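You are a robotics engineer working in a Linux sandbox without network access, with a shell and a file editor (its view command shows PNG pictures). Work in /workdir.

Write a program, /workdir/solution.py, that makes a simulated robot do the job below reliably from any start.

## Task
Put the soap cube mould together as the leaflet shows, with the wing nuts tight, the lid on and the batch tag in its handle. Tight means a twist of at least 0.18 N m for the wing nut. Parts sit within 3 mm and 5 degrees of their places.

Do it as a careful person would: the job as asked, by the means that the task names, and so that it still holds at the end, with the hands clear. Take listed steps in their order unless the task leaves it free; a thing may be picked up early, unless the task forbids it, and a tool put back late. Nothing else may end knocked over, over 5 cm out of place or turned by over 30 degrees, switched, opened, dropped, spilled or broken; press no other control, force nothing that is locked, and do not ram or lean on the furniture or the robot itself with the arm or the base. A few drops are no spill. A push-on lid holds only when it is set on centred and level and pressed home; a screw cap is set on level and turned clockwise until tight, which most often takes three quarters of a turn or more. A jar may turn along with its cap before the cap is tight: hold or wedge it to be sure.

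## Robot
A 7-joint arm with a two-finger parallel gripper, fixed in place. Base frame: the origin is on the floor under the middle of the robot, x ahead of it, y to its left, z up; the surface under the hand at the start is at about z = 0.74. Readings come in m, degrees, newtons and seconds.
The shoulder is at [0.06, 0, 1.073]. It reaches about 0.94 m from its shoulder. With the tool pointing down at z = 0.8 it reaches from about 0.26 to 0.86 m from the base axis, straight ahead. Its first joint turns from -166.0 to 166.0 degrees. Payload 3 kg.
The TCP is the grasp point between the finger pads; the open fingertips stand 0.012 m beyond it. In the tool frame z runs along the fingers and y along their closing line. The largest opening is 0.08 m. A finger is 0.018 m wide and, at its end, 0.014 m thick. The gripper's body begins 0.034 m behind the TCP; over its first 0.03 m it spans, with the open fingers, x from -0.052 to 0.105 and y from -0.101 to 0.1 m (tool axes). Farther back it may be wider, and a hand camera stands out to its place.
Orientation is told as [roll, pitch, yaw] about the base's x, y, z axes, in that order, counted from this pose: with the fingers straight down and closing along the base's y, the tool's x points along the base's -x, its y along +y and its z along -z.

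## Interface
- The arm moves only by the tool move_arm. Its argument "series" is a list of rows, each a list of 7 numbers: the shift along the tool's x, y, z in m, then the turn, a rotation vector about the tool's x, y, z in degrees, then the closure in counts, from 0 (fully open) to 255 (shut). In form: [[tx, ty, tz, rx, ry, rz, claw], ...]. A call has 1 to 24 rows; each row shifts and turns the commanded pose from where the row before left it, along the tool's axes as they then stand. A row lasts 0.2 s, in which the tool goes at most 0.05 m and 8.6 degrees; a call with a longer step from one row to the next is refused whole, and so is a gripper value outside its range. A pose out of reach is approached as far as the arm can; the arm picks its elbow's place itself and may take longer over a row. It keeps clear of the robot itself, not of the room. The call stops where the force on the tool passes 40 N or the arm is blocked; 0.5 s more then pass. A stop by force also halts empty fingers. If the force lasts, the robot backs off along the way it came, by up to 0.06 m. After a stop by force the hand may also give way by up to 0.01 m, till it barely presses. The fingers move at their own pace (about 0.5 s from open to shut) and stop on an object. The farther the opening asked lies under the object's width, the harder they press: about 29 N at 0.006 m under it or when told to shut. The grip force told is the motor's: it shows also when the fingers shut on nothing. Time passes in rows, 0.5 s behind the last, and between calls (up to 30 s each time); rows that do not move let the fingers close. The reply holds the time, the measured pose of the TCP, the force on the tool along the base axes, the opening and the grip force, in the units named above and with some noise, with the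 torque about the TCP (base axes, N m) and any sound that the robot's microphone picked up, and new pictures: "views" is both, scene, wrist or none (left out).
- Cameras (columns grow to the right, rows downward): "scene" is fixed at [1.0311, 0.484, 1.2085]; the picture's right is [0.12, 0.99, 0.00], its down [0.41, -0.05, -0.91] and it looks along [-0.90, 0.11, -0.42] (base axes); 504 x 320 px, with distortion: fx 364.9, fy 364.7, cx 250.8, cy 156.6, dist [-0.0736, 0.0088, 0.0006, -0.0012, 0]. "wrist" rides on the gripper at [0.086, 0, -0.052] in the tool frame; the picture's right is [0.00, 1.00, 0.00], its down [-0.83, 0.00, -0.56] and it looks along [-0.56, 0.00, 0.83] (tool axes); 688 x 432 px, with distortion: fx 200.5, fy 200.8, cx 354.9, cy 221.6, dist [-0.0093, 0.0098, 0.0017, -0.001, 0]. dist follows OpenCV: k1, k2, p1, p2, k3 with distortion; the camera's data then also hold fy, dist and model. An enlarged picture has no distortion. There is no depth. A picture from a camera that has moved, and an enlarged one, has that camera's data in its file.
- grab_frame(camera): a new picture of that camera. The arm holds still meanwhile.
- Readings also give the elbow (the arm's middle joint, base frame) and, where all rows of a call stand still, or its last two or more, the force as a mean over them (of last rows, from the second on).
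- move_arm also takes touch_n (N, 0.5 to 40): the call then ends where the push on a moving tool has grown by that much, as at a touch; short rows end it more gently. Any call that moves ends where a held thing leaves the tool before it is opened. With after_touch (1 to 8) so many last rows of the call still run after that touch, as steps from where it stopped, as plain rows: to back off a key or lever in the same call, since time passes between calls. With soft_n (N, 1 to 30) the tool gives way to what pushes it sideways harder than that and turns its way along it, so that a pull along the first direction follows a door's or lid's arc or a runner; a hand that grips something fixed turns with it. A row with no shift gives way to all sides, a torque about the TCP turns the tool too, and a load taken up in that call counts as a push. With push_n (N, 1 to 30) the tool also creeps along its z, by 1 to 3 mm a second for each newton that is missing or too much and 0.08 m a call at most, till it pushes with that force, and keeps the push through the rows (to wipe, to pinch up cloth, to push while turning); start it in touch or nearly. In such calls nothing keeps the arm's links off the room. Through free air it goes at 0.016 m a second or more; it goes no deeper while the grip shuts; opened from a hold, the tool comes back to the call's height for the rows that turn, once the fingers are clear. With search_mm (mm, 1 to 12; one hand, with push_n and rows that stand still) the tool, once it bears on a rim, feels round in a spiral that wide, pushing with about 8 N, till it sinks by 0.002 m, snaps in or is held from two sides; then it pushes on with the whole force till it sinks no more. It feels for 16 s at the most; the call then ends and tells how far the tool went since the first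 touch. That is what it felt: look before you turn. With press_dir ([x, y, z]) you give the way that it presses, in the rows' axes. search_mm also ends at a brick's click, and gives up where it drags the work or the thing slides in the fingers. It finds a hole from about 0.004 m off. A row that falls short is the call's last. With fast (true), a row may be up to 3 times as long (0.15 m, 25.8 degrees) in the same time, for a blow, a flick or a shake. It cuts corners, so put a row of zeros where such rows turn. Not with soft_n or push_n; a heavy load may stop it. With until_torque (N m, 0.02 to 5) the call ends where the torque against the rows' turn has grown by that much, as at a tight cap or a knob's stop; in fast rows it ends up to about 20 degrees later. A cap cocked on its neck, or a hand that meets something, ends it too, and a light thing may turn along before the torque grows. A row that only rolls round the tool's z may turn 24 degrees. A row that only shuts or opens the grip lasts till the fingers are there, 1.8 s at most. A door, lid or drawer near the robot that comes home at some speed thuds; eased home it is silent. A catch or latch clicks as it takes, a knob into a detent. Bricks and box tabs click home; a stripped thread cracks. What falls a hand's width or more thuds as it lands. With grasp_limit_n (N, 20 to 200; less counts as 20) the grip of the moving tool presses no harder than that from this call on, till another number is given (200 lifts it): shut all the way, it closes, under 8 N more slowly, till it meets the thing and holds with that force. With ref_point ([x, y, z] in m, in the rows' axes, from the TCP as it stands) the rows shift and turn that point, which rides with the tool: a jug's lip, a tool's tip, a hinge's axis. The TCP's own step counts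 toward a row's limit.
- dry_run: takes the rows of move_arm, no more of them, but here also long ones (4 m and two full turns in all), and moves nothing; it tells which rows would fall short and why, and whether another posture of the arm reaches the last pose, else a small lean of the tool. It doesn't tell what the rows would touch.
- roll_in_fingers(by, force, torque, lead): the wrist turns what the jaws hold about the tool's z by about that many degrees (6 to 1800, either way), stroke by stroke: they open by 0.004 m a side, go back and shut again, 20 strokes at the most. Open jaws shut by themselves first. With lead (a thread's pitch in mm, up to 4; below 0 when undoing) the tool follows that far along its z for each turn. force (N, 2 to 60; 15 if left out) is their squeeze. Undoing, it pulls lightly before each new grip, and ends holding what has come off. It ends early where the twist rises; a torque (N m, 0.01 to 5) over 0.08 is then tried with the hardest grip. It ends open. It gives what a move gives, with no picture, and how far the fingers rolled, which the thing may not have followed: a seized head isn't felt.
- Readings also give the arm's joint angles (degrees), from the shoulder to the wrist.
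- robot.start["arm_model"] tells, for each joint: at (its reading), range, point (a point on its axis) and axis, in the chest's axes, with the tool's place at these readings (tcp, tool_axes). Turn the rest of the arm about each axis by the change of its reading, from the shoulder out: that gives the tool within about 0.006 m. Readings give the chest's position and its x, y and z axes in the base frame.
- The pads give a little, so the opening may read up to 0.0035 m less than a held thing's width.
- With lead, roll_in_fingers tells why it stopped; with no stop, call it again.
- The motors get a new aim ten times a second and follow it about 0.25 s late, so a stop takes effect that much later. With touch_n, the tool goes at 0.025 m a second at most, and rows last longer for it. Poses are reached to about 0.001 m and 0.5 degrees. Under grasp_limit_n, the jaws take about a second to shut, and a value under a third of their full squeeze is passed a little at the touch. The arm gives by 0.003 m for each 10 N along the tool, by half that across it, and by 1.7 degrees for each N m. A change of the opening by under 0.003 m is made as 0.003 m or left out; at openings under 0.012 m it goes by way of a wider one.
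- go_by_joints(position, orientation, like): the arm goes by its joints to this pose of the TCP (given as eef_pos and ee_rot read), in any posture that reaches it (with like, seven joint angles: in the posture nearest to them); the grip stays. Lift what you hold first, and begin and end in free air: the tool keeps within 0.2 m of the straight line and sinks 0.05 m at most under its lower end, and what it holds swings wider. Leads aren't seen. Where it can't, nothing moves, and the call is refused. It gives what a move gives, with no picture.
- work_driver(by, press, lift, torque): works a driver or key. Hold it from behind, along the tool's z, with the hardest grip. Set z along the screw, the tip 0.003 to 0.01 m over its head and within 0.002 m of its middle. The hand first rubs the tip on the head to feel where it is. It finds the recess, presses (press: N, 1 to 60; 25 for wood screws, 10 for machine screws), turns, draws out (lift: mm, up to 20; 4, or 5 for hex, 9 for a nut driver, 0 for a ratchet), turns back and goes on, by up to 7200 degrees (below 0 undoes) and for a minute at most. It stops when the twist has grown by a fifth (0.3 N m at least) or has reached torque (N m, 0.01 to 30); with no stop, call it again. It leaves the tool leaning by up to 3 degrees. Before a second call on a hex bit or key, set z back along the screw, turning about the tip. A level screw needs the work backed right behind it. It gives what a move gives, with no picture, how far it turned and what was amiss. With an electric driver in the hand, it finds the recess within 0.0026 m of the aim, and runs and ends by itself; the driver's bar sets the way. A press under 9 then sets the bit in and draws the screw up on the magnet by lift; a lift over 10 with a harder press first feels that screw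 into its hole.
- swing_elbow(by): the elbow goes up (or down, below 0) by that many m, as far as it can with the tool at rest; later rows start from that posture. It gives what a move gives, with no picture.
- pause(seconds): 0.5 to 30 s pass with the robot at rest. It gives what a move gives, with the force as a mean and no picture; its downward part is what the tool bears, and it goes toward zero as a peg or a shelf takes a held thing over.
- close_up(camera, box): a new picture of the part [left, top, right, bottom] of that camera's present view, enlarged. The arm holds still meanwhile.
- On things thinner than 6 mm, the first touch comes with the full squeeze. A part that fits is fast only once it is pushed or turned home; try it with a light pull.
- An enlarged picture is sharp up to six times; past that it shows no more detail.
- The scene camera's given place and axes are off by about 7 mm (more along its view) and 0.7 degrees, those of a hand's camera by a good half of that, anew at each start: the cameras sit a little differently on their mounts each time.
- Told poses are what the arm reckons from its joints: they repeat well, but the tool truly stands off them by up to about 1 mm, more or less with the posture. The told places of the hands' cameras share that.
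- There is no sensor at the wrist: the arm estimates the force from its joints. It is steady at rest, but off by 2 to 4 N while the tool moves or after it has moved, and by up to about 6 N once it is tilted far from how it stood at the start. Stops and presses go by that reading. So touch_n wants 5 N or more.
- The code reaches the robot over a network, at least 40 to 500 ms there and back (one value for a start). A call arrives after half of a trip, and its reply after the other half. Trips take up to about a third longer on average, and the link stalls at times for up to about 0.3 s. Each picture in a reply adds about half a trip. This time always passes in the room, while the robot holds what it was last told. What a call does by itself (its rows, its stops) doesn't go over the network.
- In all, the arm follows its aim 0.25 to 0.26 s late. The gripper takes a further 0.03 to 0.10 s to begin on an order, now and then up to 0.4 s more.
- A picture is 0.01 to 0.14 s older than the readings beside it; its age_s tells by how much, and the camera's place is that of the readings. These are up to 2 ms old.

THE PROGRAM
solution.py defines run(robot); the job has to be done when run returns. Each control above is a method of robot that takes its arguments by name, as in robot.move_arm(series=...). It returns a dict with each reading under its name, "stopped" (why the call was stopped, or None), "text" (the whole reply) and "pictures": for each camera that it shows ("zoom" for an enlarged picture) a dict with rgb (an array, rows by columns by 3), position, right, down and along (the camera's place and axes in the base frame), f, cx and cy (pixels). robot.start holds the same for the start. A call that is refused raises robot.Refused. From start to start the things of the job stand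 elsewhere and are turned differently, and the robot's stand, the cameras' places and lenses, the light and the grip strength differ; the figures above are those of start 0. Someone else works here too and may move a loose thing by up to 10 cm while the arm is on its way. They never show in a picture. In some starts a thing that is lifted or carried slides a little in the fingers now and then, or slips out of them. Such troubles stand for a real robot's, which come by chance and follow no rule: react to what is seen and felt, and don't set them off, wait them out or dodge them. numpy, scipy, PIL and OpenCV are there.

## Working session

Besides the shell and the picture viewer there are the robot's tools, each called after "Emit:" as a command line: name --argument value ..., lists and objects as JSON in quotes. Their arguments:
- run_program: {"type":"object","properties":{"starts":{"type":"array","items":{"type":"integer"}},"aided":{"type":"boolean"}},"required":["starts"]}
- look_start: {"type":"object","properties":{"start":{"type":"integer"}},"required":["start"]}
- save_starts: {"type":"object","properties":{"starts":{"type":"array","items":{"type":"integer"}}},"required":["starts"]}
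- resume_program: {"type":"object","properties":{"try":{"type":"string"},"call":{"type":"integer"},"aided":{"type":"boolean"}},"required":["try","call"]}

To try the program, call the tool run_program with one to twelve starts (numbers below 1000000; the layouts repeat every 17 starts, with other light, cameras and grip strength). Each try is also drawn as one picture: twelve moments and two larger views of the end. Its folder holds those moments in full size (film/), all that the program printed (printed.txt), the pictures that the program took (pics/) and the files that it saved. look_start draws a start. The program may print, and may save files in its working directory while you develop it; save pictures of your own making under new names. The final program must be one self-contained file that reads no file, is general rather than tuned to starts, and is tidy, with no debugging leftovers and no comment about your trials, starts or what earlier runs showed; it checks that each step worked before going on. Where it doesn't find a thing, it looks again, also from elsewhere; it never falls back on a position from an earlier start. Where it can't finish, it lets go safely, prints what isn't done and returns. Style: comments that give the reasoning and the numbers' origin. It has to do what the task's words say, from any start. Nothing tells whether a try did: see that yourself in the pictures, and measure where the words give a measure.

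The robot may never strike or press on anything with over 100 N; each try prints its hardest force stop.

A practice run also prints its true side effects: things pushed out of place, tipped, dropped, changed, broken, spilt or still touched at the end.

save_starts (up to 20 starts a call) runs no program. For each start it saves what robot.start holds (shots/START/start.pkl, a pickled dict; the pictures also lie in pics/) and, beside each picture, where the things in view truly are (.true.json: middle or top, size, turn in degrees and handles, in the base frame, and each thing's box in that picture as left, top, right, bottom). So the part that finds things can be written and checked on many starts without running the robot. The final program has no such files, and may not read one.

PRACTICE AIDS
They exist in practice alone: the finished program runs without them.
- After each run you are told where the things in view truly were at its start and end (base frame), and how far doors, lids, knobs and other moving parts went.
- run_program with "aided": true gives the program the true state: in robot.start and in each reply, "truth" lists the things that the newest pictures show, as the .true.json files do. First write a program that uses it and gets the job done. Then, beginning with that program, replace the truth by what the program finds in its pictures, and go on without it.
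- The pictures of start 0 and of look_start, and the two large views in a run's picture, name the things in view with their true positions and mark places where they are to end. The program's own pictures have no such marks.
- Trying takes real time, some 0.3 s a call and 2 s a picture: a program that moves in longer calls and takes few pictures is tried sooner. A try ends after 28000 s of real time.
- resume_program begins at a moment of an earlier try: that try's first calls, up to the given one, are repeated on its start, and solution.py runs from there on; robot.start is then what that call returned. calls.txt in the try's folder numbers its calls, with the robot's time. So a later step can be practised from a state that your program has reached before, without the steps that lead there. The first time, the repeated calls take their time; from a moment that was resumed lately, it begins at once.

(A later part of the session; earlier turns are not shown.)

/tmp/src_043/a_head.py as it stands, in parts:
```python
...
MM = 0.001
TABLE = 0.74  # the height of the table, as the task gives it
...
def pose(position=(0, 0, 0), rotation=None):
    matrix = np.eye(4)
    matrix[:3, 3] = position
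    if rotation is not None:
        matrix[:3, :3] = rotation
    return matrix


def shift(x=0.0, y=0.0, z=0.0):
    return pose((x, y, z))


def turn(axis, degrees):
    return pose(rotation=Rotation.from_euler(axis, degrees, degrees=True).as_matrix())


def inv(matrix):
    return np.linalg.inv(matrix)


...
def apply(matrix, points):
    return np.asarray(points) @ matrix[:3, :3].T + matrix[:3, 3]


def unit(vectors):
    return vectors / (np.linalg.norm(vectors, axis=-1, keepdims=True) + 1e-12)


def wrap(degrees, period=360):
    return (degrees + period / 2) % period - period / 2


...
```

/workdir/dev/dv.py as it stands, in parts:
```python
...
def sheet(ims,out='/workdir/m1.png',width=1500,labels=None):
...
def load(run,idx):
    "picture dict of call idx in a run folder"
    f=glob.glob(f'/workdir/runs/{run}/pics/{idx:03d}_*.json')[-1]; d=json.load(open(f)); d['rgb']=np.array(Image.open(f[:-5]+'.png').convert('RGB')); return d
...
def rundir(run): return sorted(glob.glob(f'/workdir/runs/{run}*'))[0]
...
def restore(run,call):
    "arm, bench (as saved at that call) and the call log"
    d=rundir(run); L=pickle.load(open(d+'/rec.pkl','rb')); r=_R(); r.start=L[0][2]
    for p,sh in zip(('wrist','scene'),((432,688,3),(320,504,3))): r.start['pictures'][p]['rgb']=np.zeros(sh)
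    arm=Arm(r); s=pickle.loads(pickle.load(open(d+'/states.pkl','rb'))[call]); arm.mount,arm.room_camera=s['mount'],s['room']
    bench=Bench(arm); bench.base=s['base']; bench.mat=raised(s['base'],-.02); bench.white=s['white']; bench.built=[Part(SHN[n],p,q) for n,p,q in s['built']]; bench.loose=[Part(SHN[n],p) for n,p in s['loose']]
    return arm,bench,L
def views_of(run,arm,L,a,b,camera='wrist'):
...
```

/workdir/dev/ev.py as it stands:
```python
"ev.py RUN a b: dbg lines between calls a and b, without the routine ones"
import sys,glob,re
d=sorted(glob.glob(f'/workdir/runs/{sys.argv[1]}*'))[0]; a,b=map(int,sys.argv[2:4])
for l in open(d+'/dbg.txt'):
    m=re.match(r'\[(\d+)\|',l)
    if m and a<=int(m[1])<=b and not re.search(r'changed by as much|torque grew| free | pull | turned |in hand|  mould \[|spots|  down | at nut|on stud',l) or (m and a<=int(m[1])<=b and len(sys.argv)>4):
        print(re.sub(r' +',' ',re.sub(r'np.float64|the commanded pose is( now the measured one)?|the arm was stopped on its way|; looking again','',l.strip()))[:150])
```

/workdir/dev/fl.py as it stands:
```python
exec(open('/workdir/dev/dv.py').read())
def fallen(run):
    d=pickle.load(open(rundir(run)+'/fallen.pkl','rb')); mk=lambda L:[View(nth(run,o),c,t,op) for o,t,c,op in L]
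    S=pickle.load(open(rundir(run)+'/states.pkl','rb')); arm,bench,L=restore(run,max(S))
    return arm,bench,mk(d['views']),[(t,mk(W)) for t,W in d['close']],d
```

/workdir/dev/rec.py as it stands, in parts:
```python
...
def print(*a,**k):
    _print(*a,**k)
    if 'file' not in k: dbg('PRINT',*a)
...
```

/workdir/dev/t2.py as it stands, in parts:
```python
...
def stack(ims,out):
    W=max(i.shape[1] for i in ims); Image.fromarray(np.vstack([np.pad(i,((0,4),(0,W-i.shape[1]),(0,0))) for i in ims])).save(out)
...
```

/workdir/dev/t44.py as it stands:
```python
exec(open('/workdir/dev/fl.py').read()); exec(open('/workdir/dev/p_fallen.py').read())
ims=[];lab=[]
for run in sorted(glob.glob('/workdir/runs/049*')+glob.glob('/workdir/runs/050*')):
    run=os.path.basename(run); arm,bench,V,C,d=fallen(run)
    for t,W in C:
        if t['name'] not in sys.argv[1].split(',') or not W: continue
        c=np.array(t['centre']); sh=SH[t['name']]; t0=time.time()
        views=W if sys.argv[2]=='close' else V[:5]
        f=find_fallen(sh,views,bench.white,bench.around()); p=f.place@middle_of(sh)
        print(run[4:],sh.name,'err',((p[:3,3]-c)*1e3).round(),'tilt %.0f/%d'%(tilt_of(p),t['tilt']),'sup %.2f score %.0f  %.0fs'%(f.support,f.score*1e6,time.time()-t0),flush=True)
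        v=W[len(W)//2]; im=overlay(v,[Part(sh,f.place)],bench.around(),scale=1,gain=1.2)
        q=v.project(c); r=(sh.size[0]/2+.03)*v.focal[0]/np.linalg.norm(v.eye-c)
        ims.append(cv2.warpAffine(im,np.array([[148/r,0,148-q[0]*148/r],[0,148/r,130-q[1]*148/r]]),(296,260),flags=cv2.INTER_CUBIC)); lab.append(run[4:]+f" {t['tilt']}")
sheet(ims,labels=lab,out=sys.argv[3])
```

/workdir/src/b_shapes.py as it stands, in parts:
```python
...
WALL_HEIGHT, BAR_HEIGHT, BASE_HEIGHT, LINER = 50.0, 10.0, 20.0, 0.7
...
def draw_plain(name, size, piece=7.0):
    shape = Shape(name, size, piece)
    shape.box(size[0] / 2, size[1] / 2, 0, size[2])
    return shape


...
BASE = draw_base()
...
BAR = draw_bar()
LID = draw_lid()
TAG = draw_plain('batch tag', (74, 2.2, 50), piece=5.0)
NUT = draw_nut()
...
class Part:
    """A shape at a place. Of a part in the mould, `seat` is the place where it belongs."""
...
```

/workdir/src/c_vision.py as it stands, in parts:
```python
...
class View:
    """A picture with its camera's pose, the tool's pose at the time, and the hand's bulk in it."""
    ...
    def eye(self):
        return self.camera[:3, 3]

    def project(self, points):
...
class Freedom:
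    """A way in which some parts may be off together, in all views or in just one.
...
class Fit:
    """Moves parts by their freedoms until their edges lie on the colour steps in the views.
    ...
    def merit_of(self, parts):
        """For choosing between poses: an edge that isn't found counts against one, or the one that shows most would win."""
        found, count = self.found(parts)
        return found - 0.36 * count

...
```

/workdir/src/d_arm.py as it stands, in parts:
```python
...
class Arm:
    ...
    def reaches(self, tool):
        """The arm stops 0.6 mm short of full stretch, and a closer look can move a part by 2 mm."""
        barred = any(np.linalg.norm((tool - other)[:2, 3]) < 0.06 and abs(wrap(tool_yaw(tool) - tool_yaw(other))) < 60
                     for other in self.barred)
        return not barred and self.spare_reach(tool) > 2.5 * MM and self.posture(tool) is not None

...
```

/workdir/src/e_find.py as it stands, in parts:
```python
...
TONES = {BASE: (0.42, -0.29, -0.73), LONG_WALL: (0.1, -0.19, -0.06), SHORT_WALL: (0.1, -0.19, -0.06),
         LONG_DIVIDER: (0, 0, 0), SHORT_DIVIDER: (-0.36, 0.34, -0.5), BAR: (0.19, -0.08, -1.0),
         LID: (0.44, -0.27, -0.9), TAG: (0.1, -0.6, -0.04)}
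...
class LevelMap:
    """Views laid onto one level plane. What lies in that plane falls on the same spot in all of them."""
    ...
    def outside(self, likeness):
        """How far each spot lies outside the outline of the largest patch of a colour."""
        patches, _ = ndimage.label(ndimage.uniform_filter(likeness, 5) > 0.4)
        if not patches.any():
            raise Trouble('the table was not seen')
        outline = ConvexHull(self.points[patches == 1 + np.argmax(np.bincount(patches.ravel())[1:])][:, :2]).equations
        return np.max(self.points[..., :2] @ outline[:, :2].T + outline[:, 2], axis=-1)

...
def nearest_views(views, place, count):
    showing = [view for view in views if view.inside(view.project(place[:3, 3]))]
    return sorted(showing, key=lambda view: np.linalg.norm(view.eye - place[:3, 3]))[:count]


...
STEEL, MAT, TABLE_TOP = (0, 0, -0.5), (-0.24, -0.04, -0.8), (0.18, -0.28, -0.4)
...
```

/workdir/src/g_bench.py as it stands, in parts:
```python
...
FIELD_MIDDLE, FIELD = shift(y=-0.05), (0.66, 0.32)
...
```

View /workdir/m1.png

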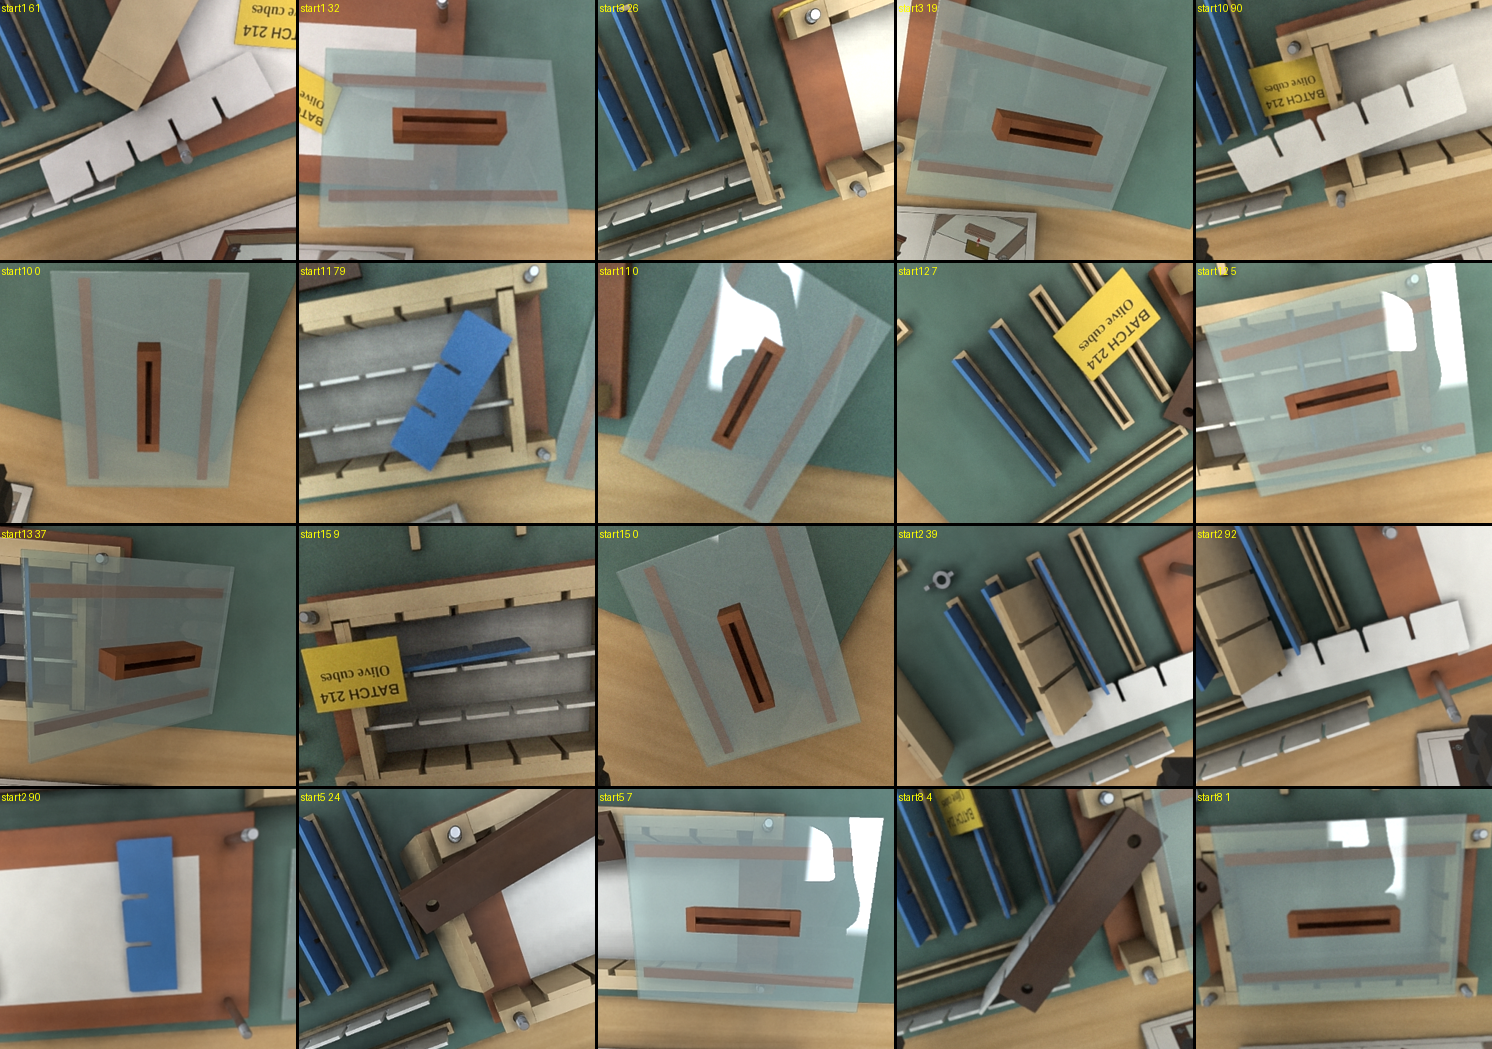

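```bash
cd /workdir && cat > dev/p_fallen.py <<'E'
def likeness(colours, tone, white, tolerance=0.1, shade=0.5):
    red, green, blue = np.moveaxis(np.log((np.array(colours) + 2) / white), -1, 0)
    misfit = ((red - green - tone[0]) ** 2 + (blue - green - tone[1]) ** 2) / tolerance ** 2 + ((green - tone[2]) / shade) ** 2
    return np.exp(-0.5 * misfit).astype(np.float32)

def edge_chart(view, per_mm, blur):
    down, across = np.gradient(cv2.GaussianBlur(view.rgb, None, 0.3 * per_mm), axis=(0, 1))
    doubled = np.sum((across + 1j * down) ** 2, axis=-1) * (per_mm / (np.linalg.norm(view.rgb, axis=-1) + 40)) ** 2
    return ndimage.gaussian_filter(doubled / (np.abs(doubled) + 0.08 ** 2), blur * per_mm).astype(np.complex64)

FLIPS = [np.eye(4), turn('z', 180), turn('x', 180), turn('y', 180)]
def middle_of(shape): return shift(z=shape.size[2] / 2)
LINING = draw_plain('liner', (200, 120, LINER))
FACE_TONES = {**TONES, TAG: (0.13, -0.87, -0.04), LINING: (0, 0, 0), NUT: STEEL}
EW=float(os.environ.get('EW',.012)); BL=float(os.environ.get('BL',1.5))
class Silhouettes:
    def __init__(self, shape, views, white, known):
        self.shape, self.views, self.charts = shape, views, []
        centre, half = (np.array([(0, 0, 5), (46, 9.5, 13)]) * MM) if shape is LID else (0, shape.size / 2)
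        points, normals = [], []
        for axis, side in itertools.product(range(3), (-1, 1)):
            counts = np.where(np.arange(3) == axis, 1, np.minimum(np.ceil(half / (6 * MM)), 8))
            grid = np.array(list(itertools.product(*((2 * np.arange(n) + 1) / n - 1 for n in counts))))
            grid[:, axis] = side
            points.append(centre + grid * half)
            normals.append(np.tile(np.eye(3)[axis] * side * 4 * np.prod(half) / half[axis] / len(grid), (len(grid), 1)))
        self.points, self.normals = np.concatenate(points).astype(np.float32), np.concatenate(normals).astype(np.float32)
        outline = draw_plain('', shape.size / MM, 25) if shape is not LID else shape
        k = 3 if shape is LID else 1
        self.outline, self.along = (outline.points - (0, 0, shape.size[2] / 2))[::k].astype(np.float32), outline.reaches[::k].astype(np.float32)
        tone = np.subtract(FACE_TONES[shape], (0, 0, 0.3))
        for view in views:
            per_mm = view.focal[0] * MM / np.linalg.norm(view.eye - view.ground(view.extent / 2, TABLE + 0.03))
            like = np.minimum(2 * likeness(cv2.GaussianBlur(view.rgb, None, 0.7), tone, white, 0.09, 0.6), 1)
            explained = np.zeros_like(like)
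            for part in known:
                pixels = view.project(part.corners() if part.shape is not BASE else apply(part.place, BASE.points[BASE.points[:, 2] <= 0]))
                if np.abs(pixels).max() < 5 * view.extent[0]:
                    alike = np.linalg.norm(np.subtract(FACE_TONES[part.shape], tone)[:2]) < 0.1
                    cv2.fillConvexPoly(explained, cv2.convexHull(np.rint(pixels).astype(np.int32)), int(alike))
            explained = np.maximum(ndimage.maximum_filter(explained, int(4 * per_mm) + 1), ndimage.grey_opening(ndimage.median_filter(like, 3), int(65 * per_mm)))
            pixels = np.stack(np.meshgrid(*map(np.arange, view.extent)), axis=-1)
            shows = view.shows(pixels)
            chart = (like * (1 - 0.85 * explained) - 0.5 * (1 - like)) * shows
            self.charts.append((view, cv2.GaussianBlur(chart.astype(np.float32), None, 2.5 * per_mm) * shows, edge_chart(view, per_mm, BL) * shows))

    def scores(self, centres, rotations):
        rotations = rotations.as_matrix().astype(np.float32).transpose(0, 2, 1)
        centres = centres[:, None].astype(np.float32)
        points, outline, normals, total = self.points @ rotations + centres, self.outline @ rotations + centres, self.normals @ rotations, 0
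        for view, colours, edges in self.charts:
            def at(chart, pixels):
                column, row = np.clip(np.rint(pixels), 0, view.extent - 1).astype(int).transpose(2, 0, 1)
                return chart[row, column]
            areas = np.maximum(np.sum(normals * unit(view.eye - centres), axis=-1), 0)
            pixels = view.project(outline)
            along = (view.project(outline + self.along @ rotations) - pixels) @ (1, 1j)
            facing = -np.conj(along ** 2) / np.abs(along ** 2 + 1e-9)
            total = total + np.sum(at(colours, view.project(points)) * areas, axis=1) + EW * np.real(facing * at(edges, pixels)) @ np.linalg.norm(self.along, axis=1) / 0.3
        lowest = outline[..., 2].min(axis=1)
        return total / len(self.views) - 0.1 * np.abs(lowest - np.clip(lowest, TABLE, TABLE + 0.085))

    def places(self, count=40):
        rng = np.random.default_rng(0)
        centres = []
        for view, chart, _ in self.charts:
            weights = np.maximum(chart.ravel().astype(float) - 0.1, 1e-9)
            rows, columns = np.unravel_index(rng.choice(chart.size, 6000 // len(self.views), p=weights / weights.sum()), chart.shape)
            centres.append(view.ground(np.c_[columns, rows], TABLE + rng.uniform(0.005, 0.11, len(rows))))
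        centres = np.concatenate(centres)
        n = len(centres)
        rolls = rng.normal(0, 15, n) if self.shape is LID else rng.uniform(0, 180, n)
        rotations = Rotation.from_euler('ZYX', np.c_[rng.uniform(0, 180, n), rng.normal(0, 20, n), rolls], degrees=True)
        scores = self.scores(centres, rotations)
        radii = np.sqrt(np.sum(self.shape.size ** 2) - self.shape.size ** 2) / 2
        for k, reach in enumerate(np.geomspace(0.012, 0.001, 40)):
            best = np.argsort(-scores)[:max(count, int(300 * 0.85 ** k))]
            centres, rotations, scores = centres[best], rotations[best], scores[best]
            parents = np.repeat(np.arange(len(best)), 1200 // len(best))
            steps = rng.normal(0, reach, (len(parents), 6)) * (rng.random((len(parents), 6)) < 0.5)
            steps[::1200 // len(best)] = 0
            centres = centres[parents] + rotations[parents].apply(steps[:, :3] * (1.5, 1, 1))
            rotations = rotations[parents] * Rotation.from_rotvec(steps[:, 3:] / radii)
            scores = self.scores(centres, rotations)
            fittest = scores.reshape(len(best), -1).argmax(axis=1) + np.arange(len(best)) * (1200 // len(best))
            centres, rotations, scores = centres[fittest], rotations[fittest], scores[fittest]
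        found = []
        for index in np.argsort(-scores):
            place = pose(centres[index], rotations[index].as_matrix()) @ inv(middle_of(self.shape))
            corners = apply(place, self.shape.corners())
            if all(np.linalg.norm(corners[:, None] - other, axis=2).min(axis=1).max() > 0.008 for other in found):
                found.append(corners)
                yield place, scores[index]

def _ground(self, pixels, level):
    rays = np.concatenate([(pixels - self.centre) / self.focal, np.ones((*np.shape(pixels)[:-1], 1))], axis=-1) @ self.camera[:3, :3].T
    return self.eye + rays * ((level - self.eye[2]) / np.minimum(rays[..., 2], -0.1))[..., None]
View.ground = _ground

def fit_fallen(shape, place, views, others):
    radii = np.sqrt(np.sum(shape.size ** 2) - shape.size ** 2) / 2
    spread = np.r_[0.004, 0.004, 0.004, np.degrees(0.004 / radii)]
    for search in ((0.008, 0.003, 0.003, 0, 0, 0), None, None):
        fit = Fit(views, [Freedom([Part(shape, place)], spread, search, place @ middle_of(shape))], others)
        place = fit.place
    return fit

def find_fallen(shape, views, white, known):
    fits = []
    b=[p for p in known if p.shape is BASE][0]; i=known.index(b)
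    for place, score in itertools.islice(Silhouettes(shape, views, white, known[i:i+1]+[Part(LINING,b.place)]+known[i+1:]+known[:i]).places(), 4):
        near = nearest_views(views, place, 3)
        for flip in FLIPS[:1 if shape in (BAR, LID, TAG) else 4]:
            fits.append(fit_fallen(shape, place @ middle_of(shape) @ flip @ inv(middle_of(shape)), near, known)); fits[-1].score = score
    return max(fits, key=lambda fit: fit.merit_of(fit.parts))
E
cat > /tmp/go.sh <<'E'
cd /workdir; export OMP_NUM_THREADS=1 OPENBLAS_NUM_THREADS=1
python3 dev/t44.py "batch tag,clamp bar,mould lid" $1 m1.png > /tmp/a.txt 2>&1 & python3 dev/t44.py "long mould wall,short mould wall,long divider,short divider" $1 m2.png > /tmp/b.txt 2>&1; wait; cat /tmp/a.txt /tmp/b.txt | sort -k2,3 | sed 's/start//;s/  */ /g'
E
bash /tmp/go.sh close
```

```text
1 batch tag err [0. 1. 0.] tilt 89/90 sup 0.81 score 4854 3s
10 batch tag err [-0. 0. 2.] tilt 90/90 sup 0.93 score 4111 3s
11 batch tag err [ 1. 1. -1.] tilt 103/104 sup 0.88 score 6104 2s
12 batch tag err [1. 1. 2.] tilt 90/90 sup 0.94 score 5790 2s
13 batch tag err [-1. 1. 1.] tilt 8/7 sup 0.87 score 2778 3s
15 batch tag err [-0. 0. 0.] tilt 90/90 sup 0.93 score 5531 3s
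3 batch tag err [-0. 2. 0.] tilt 176/180 sup 0.76 score 2427 3s
5 batch tag err [ 2. -1. 1.] tilt 166/14 sup 0.93 score 3459 2s
8 batch tag err [ 0. -0. 1.] tilt 90/90 sup 0.76 score 4060 3s
10 clamp bar err [-0. 1. 1.] tilt 179/0 sup 0.80 score 9024 3s
11 clamp bar err [ 1. 1. -1.] tilt 2/178 sup 0.82 score 8280 2s
12 clamp bar err [1. 1. 0.] tilt 42/42 sup 0.89 score 6692 3s
13 clamp bar err [-1. 1. 1.] tilt 17/20 sup 0.61 score 6265 2s
15 clamp bar err [-1. 0. -0.] tilt 1/0 sup 0.82 score 3715 3s
3 clamp bar err [-1. 1. -0.] tilt 179/0 sup 0.83 score 8736 2s
5 clamp bar err [ 1. -1. -5.] tilt 175/28 sup 0.73 score 6816 3s
8 clamp bar err [1. 0. 1.] tilt 179/0 sup 0.78 score 8447 2s
1 lid err [-0. 0. 1.] tilt 33/32 sup 0.72 score 3987 6s
10 lid err [-0. 0. 1.] tilt 0/0 sup 0.72 score 4478 5s
11 lid err [-0. 1. -1.] tilt 0/0 sup 0.70 score 4916 5s
12 lid err [ 1. 0. -0.] tilt 5/5 sup 0.72 score 4909 6s
13 lid err [-1. -0. 2.] tilt 37/37 sup 0.75 score 2906 6s
15 lid err [-1. -1. -1.] tilt 0/0 sup 0.74 score 4143 5s
3 lid err [-1. 0. -1.] tilt 19/19 sup 0.77 score 4011 5s
5 lid err [1. 1. 1.] tilt 7/7 sup 0.72 score 4590 6s
8 lid err [1. 0. 1.] tilt 1/1 sup 0.70 score 5543 6s
1 long divider err [-0. -0. 1.] tilt 62/61 sup 0.83 score 10991 5s
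10 long divider err [-0. 0. 2.] tilt 91/90 sup 0.83 score 10034 5s
2 long divider err [-0. 0. 2.] tilt 93/92 sup 0.72 score 11309 5s
8 long divider err [ 87. 25. -33.] tilt 23/4 sup 0.53 score 4906 5s
1 long wall err [-0. -0. 1.] tilt 90/90 sup 0.92 score 18924 5s
2 long wall err [ 0. -0. 1.] tilt 0/0 sup 0.77 score 10069 7s
11 short divider err [ 0. 2. -1.] tilt 79/79 sup 0.85 score 6812 3s
12 short divider err [1. 1. 1.] tilt 8/7 sup 0.80 score 4908 3s
15 short divider err [-57. 12. -0.] tilt 172/9 sup 0.88 score 3593 4s
2 short divider err [-1. -0. 1.] tilt 90/90 sup 0.88 score 5069 3s
2 short wall err [-1. 0. 0.] tilt 39/39 sup 0.88 score 7597 4s
3 short wall err [-0. 0. 1.] tilt 26/26 sup 0.89 score 4751 5s
5 short wall err [ 2. -0. 2.] tilt 27/24 sup 0.59 score 3438 4s
```

```bash
bash /tmp/go.sh wide | awk '{gsub(/\[|\]/," "); print}' | python3 -c "
import sys,re
n=0
for l in sys.stdin:
    m=re.search(r'err\s+(\S+)\s+(\S+)\s+(\S+)\s+tilt (\d+)/(\d+) sup (\S+)',l)
    if not m: print(l); continue
    e=max(abs(float(m[i])) for i in (1,2,3)); a,b=int(m[4]),int(m[5]); dt=min(abs(a-b),abs(180-a-b)); n+=1
    if e>3 or dt>4 or float(m[6])<.65: print(l.strip())
print(n)"
```

```text
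13 batch tag err  -185. 212. 75.  tilt 29/7 sup 0.77 score 2025 4s
3 batch tag err  -19. 2. 10.  tilt 159/180 sup 0.75 score 2496 4s
5 batch tag err   9. 1. -3.  tilt 11/14 sup 0.84 score 1844 4s
10 clamp bar err  -0. 1. 1.  tilt 8/0 sup 0.82 score 7362 4s
13 clamp bar err  -0. 4. 2.  tilt 5/20 sup 0.77 score 7779 4s
15 clamp bar err   0. -3. -1.  tilt 162/0 sup 0.91 score 4711 4s
5 clamp bar err   2. -2. 1.  tilt 168/28 sup 0.79 score 5680 4s
8 long divider err  -162. 176. -27.  tilt 44/4 sup 0.56 score 5342 6s
12 short divider err  1. 1. 7.  tilt 4/7 sup 0.80 score 3160 5s
15 short divider err  -36. 6. 22.  tilt 171/9 sup 0.79 score 4936 5s
3 short wall err  -229. -237. -47.  tilt 65/26 sup 0.68 score 5238 6s
5 short wall err  -170. -230. -19.  tilt 134/24 sup 0.47 score 4577 6s
39
```

```bash
cd /workdir && cat > dev/t46.py <<'E'
exec(open('/workdir/dev/dv.py').read())
ims=[]
for s in list(range(85,97)):
    run=f'051_start{s}'; S=pickle.load(open(rundir(run)+'/states.pkl','rb')); k=min(S); arm,bench,L=restore(run,k)
    V=views_of(run,arm,L,0,k)[-5:]
    chart=LevelMap(V,bench.mat@FIELD_MIDDLE,FIELD); mat,table=(chart.likeness(t,bench.white,.07) for t in (MAT,TABLE_TOP))
    out=[]
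    for like in (mat,np.maximum(mat,table)):
        P=apply(inv(bench.mat),chart.points[chart.outside(like)<0])[:,:2]
        (cx,cy),(w,h),a=cv2.minAreaRect((P*1e3).astype(np.float32)); 
        if w<h: w,h,a=h,w,a-90
        out.append('x %.0f..%.0f y %.0f..%.0f a %.1f'%(cx-w/2,cx+w/2,cy-h/2,cy+h/2,wrap(a,180)))
    print(s,*out,sep=' | ')
    if s in (85,94): ims.append(np.sum(chart.weights[...,None]*np.array(chart.colours),0)[::-1]*1.2); ims.append(np.clip(V[-1].rgb*1.2,0,255))
sheet([np.clip(i,0,255) for i in ims])
E
python3 dev/t46.py
```

```text
85 | x -428..426 y -228..104 a 0.0 | x -632..628 y -266..268 a 0.0
86 | x -426..426 y -226..106 a 0.0 | x -626..634 y -266..268 a 0.0
87 | x -428..426 y -228..106 a 0.0 | x -604..658 y -280..268 a 0.0
88 | x -426..426 y -226..104 a 0.0 | x -634..631 y -278..274 a 0.8
89 | x -426..426 y -226..104 a 0.0 | x -638..632 y -270..268 a 0.0
90 | x -428..428 y -228..104 a 0.0 | x -610..653 y -265..277 a -0.9
91 | x -426..426 y -228..104 a 0.0 | x -632..630 y -266..266 a 0.0
92 | x -426..428 y -226..106 a 0.0 | x -612..651 y -276..290 a 2.2
93 | x -426..428 y -228..104 a 0.0 | x -616..646 y -254..268 a 0.0
94 | x -428..428 y -228..106 a 0.0 | x -632..630 y -262..266 a 0.0
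95 | x -428..428 y -228..104 a 0.0 | x -620..640 y -274..268 a 0.0
96 | x -428..428 y -228..106 a 0.0 | x -618..646 y -262..267 a -0.1
```

View /workdir/m1.png

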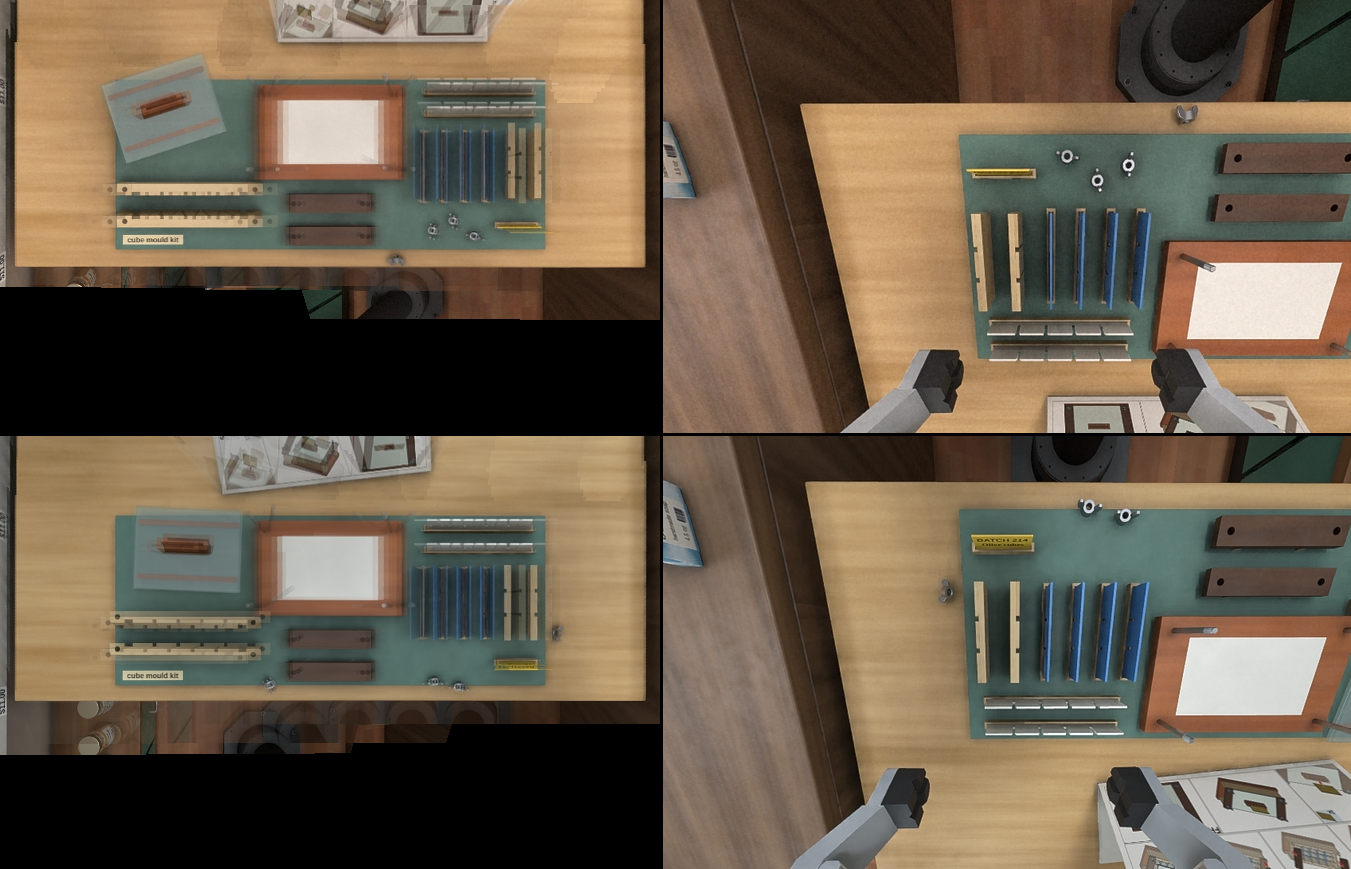

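```bash
cd /workdir && python3 dev/ev.py 051_start93 440 1120 | cut -c1-135 | awk 'NR<=200' | grep -v "lifted\|set down" | head -120
```

```text
[441|191] part [-0.94 -0.11 0.57 0.03 0. -0.08] 0.91 0.93 111
[459|196] check [-0.51 0.62 0.47 -0.02 0. -0.06]
[459|196] ===== nut [0.12 0.07] pitch 0.0 yaws 338.09 74.09 t 603.0
[480|222] nut [236.67 586.14 750.16] tilt 0.5 xtilt -0.1 yaw -81.56 low 750.09 0.75
[486|246] nut [289.08 484.43 749.41] tilt 1.03 xtilt -0.05 yaw -147.96 low 749.26 0.75
[492|270] nut [231.89 483.62 749.67] tilt 0.4 xtilt -0.4 yaw 5.28 low 749.62 0.81
[498|294] nut [543.9 646.92 752.94] tilt 123.86 xtilt -0.67 yaw 81.03 low 740.8 0.72
[498|294] survey 5 views, missing []
[502|295] over nut [ 0.02 -0.53 0. -0. 0. 0.21] 0.82
[529|325] nut [214.36 770.33 853.66] tilt 109.27 xtilt 69.66 yaw 19.61 low 833.37 0.41
[529|325] PRINT a wing nut has come off its stud
[532|332] mould again [-0.08 -1.15 0.48 0.04 -0.13 0.01] [(0.81), (0.81), (0.28), (0.81), (0.21), (0.52), (0.25)]
[557|358] nut [544.02 646.99 752.64] tilt 123.42 xtilt -0.05 yaw 81.39 low 740.75 0.74
[563|382] nut [289.01 484.65 749.26] tilt 0.61 xtilt -0.56 yaw 31.94 low 749.17 0.78
[569|406] nut [236.79 586.49 749.71] tilt 0.29 xtilt 0.16 yaw 98.51 low 749.67 0.76
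[575|430] nut [ 15.53 877.57 756.48] tilt 61.43 xtilt -9.92 yaw 175.57 low 749.19 0.53
[581|454] nut [-12.64 873.63 750.06] tilt 61.66 xtilt 61.03 yaw -101.96 low 740.93 0.4
[587|478] nut [-21.3 871.61 752.07] tilt 64.7 xtilt -33.9 yaw 172.71 low 744.59 0.29
[587|478] survey 6 views, missing ['wing nut']
[608|504] nut [236.67 586.33 749.57] tilt 0.57 xtilt 0.26 yaw 98.49 low 749.49 0.79
[614|528] nut [544.05 647. 753.01] tilt 123.81 xtilt -0.34 yaw 81.25 low 740.96 0.73
[620|552] nut [288.84 484.52 749.33] tilt 0.56 xtilt 0.44 yaw -148.06 low 749.25 0.79
[626|576] nut [ -3.8 872.2 753.54] tilt 60.17 xtilt 36.64 yaw -154.19 low 746.45 0.38
[632|600] nut [-13.44 874.51 748.8 ] tilt 60.33 xtilt -56.2 yaw 122.59 low 740.27 0.32
[638|624] nut [-32.32 873.01 748.68] tilt 64.67 xtilt 63.76 yaw -96.19 low 738.95 0.26
[638|624] survey 11 views, missing ['wing nut']
[638|624] ===== nut [0.12 0.07] pitch 0.0 yaws 338.06 74.06 t 1047.5
[642|625] over nut [-0.02 -0.01 0. 0. 0. -0.16] 0.8
[669|651] nut [223.88 776.3 835.85] tilt 0.43 xtilt -0.31 yaw -106.31 low 835.79 0.84
[721|651] tight True stroke 10 lean 0 [ 0.17 -0.14 0.62] [-0.7 -2. -1.4] 120.1 17.3
[729|675] nut [224.09 776.03 829.85] tilt 0.47 xtilt 0.26 yaw -23.13 low 829.78 0.8
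[729|675] ===== nut [-0.12 -0.07] pitch 0.0 yaws 357.6 93.6 t 1247.2
[729|675] right nut 33.0 tilt -123.81 leans 15 -45 swing 60 [495.62 656.99 749.03]
[733|676] over nut [ 0.22 -0.03 -0. 0. 0. 0.14] 0.89
[753|700] nut [489.32 645. 758.05] tilt 96.62 xtilt 17.7 yaw 141.04 low 749.48 0.73
[753|700] shift nut 19.0 tilt 0.48 leans 20 then 50 swing -90 [-31.93 511.33 749.03]
[757|701] over nut [ 0.09 -0.37 -0. -0. -0. 0.19] 0.8
[763|701] PRINT the fingers missed the wing nut
[768|708] mould again [ 1.02 -0.27 -0.16 0.08 -0.2 -0.19] [(0.79), (0.79), (0.2), (0.79), (0.26), (0.5), (0.22)]
[793|734] nut [489.41 645. 758.35] tilt 96.3 xtilt 17.81 yaw 141.28 low 749.84 0.73
[799|758] nut [238.59 585.87 749.66] tilt 0.23 xtilt -0.11 yaw -50.03 low 749.62 0.73
[805|782] nut [ 18.85 880.67 751.54] tilt 61.27 xtilt -44.74 yaw 148.22 low 744.26 0.57
[811|806] nut [ 14.68 880.92 750.82] tilt 60.33 xtilt -19.79 yaw 169.51 low 743.74 0.57
[817|830] nut [ -3.46 872.27 753.41] tilt 60.45 xtilt 37.35 yaw -153.74 low 746.31 0.39
[823|854] nut [-18.55 874.67 748.35] tilt 60.4 xtilt -32.34 yaw 160.03 low 741.15 0.34
[829|878] nut [-61.13 873.64 746.18] tilt 64.47 xtilt 19.22 yaw -160.48 low 738.8 0.34
[829|878] survey 6 views, missing ['wing nut']
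[850|904] nut [489.13 644.97 758.29] tilt 96.36 xtilt 17.82 yaw 141.26 low 749.77 0.74
[856|928] nut [238.61 586.11 750.1 ] tilt 0.56 xtilt -0.23 yaw -49.83 low 750.02 0.72
[862|952] nut [262.12 816.48 752.94] tilt 102.28 xtilt 30.41 yaw 7.09 low 740.12 0.4
[868|976] nut [223.94 876.45 748.77] tilt 59.92 xtilt 56.91 yaw -129.81 low 740.26 0.39
[874|1000] nut [243.41 945.94 753.83] tilt 79.65 xtilt -47.51 yaw 60.97 low 743.23 0.25
[874|1000] survey 11 views, missing ['wing nut']
[874|1000] ===== nut [-0.12 -0.07] pitch 0.0 yaws 357.52 93.52 t 1576.1
[874|1000] shift nut 16.6 tilt 0.14 leans 30 then 45 swing 30 [240.12 496.19 749.03]
[878|1001] over nut [ 0.47 -0.33 0. 0. -0. -1.09] 0.76
[898|1025] nut [239.44 496.18 749.78] tilt 0.62 xtilt -0.57 yaw -13.36 low 749.69 0.79
[902|1026] over nut [-0.24 -0.04 -0. 0. 0. 0.05] 0.8
[929|1052] nut [-24.28 635.08 836.09] tilt 0.88 xtilt 0.88 yaw -87.2 low 835.97 0.78
[981|1052] tight True stroke 10 lean 0 [0. 0.09 0.02] [ 1.6 -1.3 -0.6] 144.1 20.4
[989|1076] nut [-24.49 635.41 829.91] tilt 0.43 xtilt 0.32 yaw 177.24 low 829.85 0.83
[989|1076] ===== nut [-0.12 0.07] pitch 0.0 yaws 356.24 92.24 t 1833.9
[989|1076] shift nut 31.61 tilt -96.37 leans 0 then 50 swing 120 [-47.93 511.28 749.03]
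[993|1077] over nut [ 0.68 0.1 -0. 0. -0. -0.15] 0.81
[1013|1101] nut [-33.59 509.26 758.57] tilt 95.23 xtilt 18.09 yaw -98.8 low 750.24 0.71
[1013|1101] right nut 31.57 tilt 95.24 leans 25 50 swing -150 [-47.93 511.28 749.03]
[1018|1102] over nut [-1.71 0.74 -0. -0. -0. 0.45] 0.87
[1024|1102] stopped: stopped in row 4: the held thing left the tool; [-0.8 -2.8 -1.9] [ 0.15 -0.02 0.14] 0.0
[1024|1102] PRINT the fingers missed the wing nut
[1029|1109] mould again [ 0.6 0.12 0.35 -0.07 -0.13 0.11] [(0.81), (0.81), (0.27), (0.21), (0.81), (0.49), (0.22)]
[1054|1135] nut [-17.71 511.56 757.71] tilt 96.16 xtilt -18.46 yaw -81.82 low 749.23 0.73
[1060|1159] nut [-20.4 871.45 751.72] tilt 65.11 xtilt -27.85 yaw 175.74 low 744.2 0.3
[1066|1183] nut [-60.27 873.88 745.58] tilt 62.49 xtilt 15.53 yaw -158.93 low 738.26 0.33
[1072|1207] nut [224.17 879.78 745.74] tilt 61.26 xtilt 56.49 yaw -129.69 low 737.03 0.44
[1072|1207] survey 6 views, missing ['wing nut']
[1093|1233] nut [-17.59 511.09 757.87] tilt 96.52 xtilt -19.47 yaw -82.74 low 749.19 0.74
[1099|1257] nut [-22.3 871.04 753.19] tilt 68.91 xtilt -41.32 yaw 166.95 low 745.38 0.29
[1105|1281] nut [271.6 816.07 750.46] tilt 107.22 xtilt -9.57 yaw 3.19 low 740.3 0.47
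[1111|1305] nut [224.47 879.78 745.91] tilt 61.15 xtilt 56.23 yaw -129.71 low 737.24 0.4
[1111|1305] survey 11 views, missing ['wing nut']
[1111|1305] ===== nut [-0.12 0.07] pitch 0.0 yaws 356.21 92.21 t 2097.8
[1111|1305] right nut 31.42 tilt 96.52 leans 25 50 swing 120 [-111.98 527.08 749.03]
[1113|1305] stopped: a row fell short [ 0.1 -1.5 -0.5] [ 0.2 -0.08 0.15] 40.1
[1113|1305] PRINT : a row fell short
[1117|1312] mould again [ 0.11 -0.36 0.47 -0.1 -0.19 0.01] [(0.81), (0.81), (0.29), (0.81), (0.2), (0.5), (0.21)]
```

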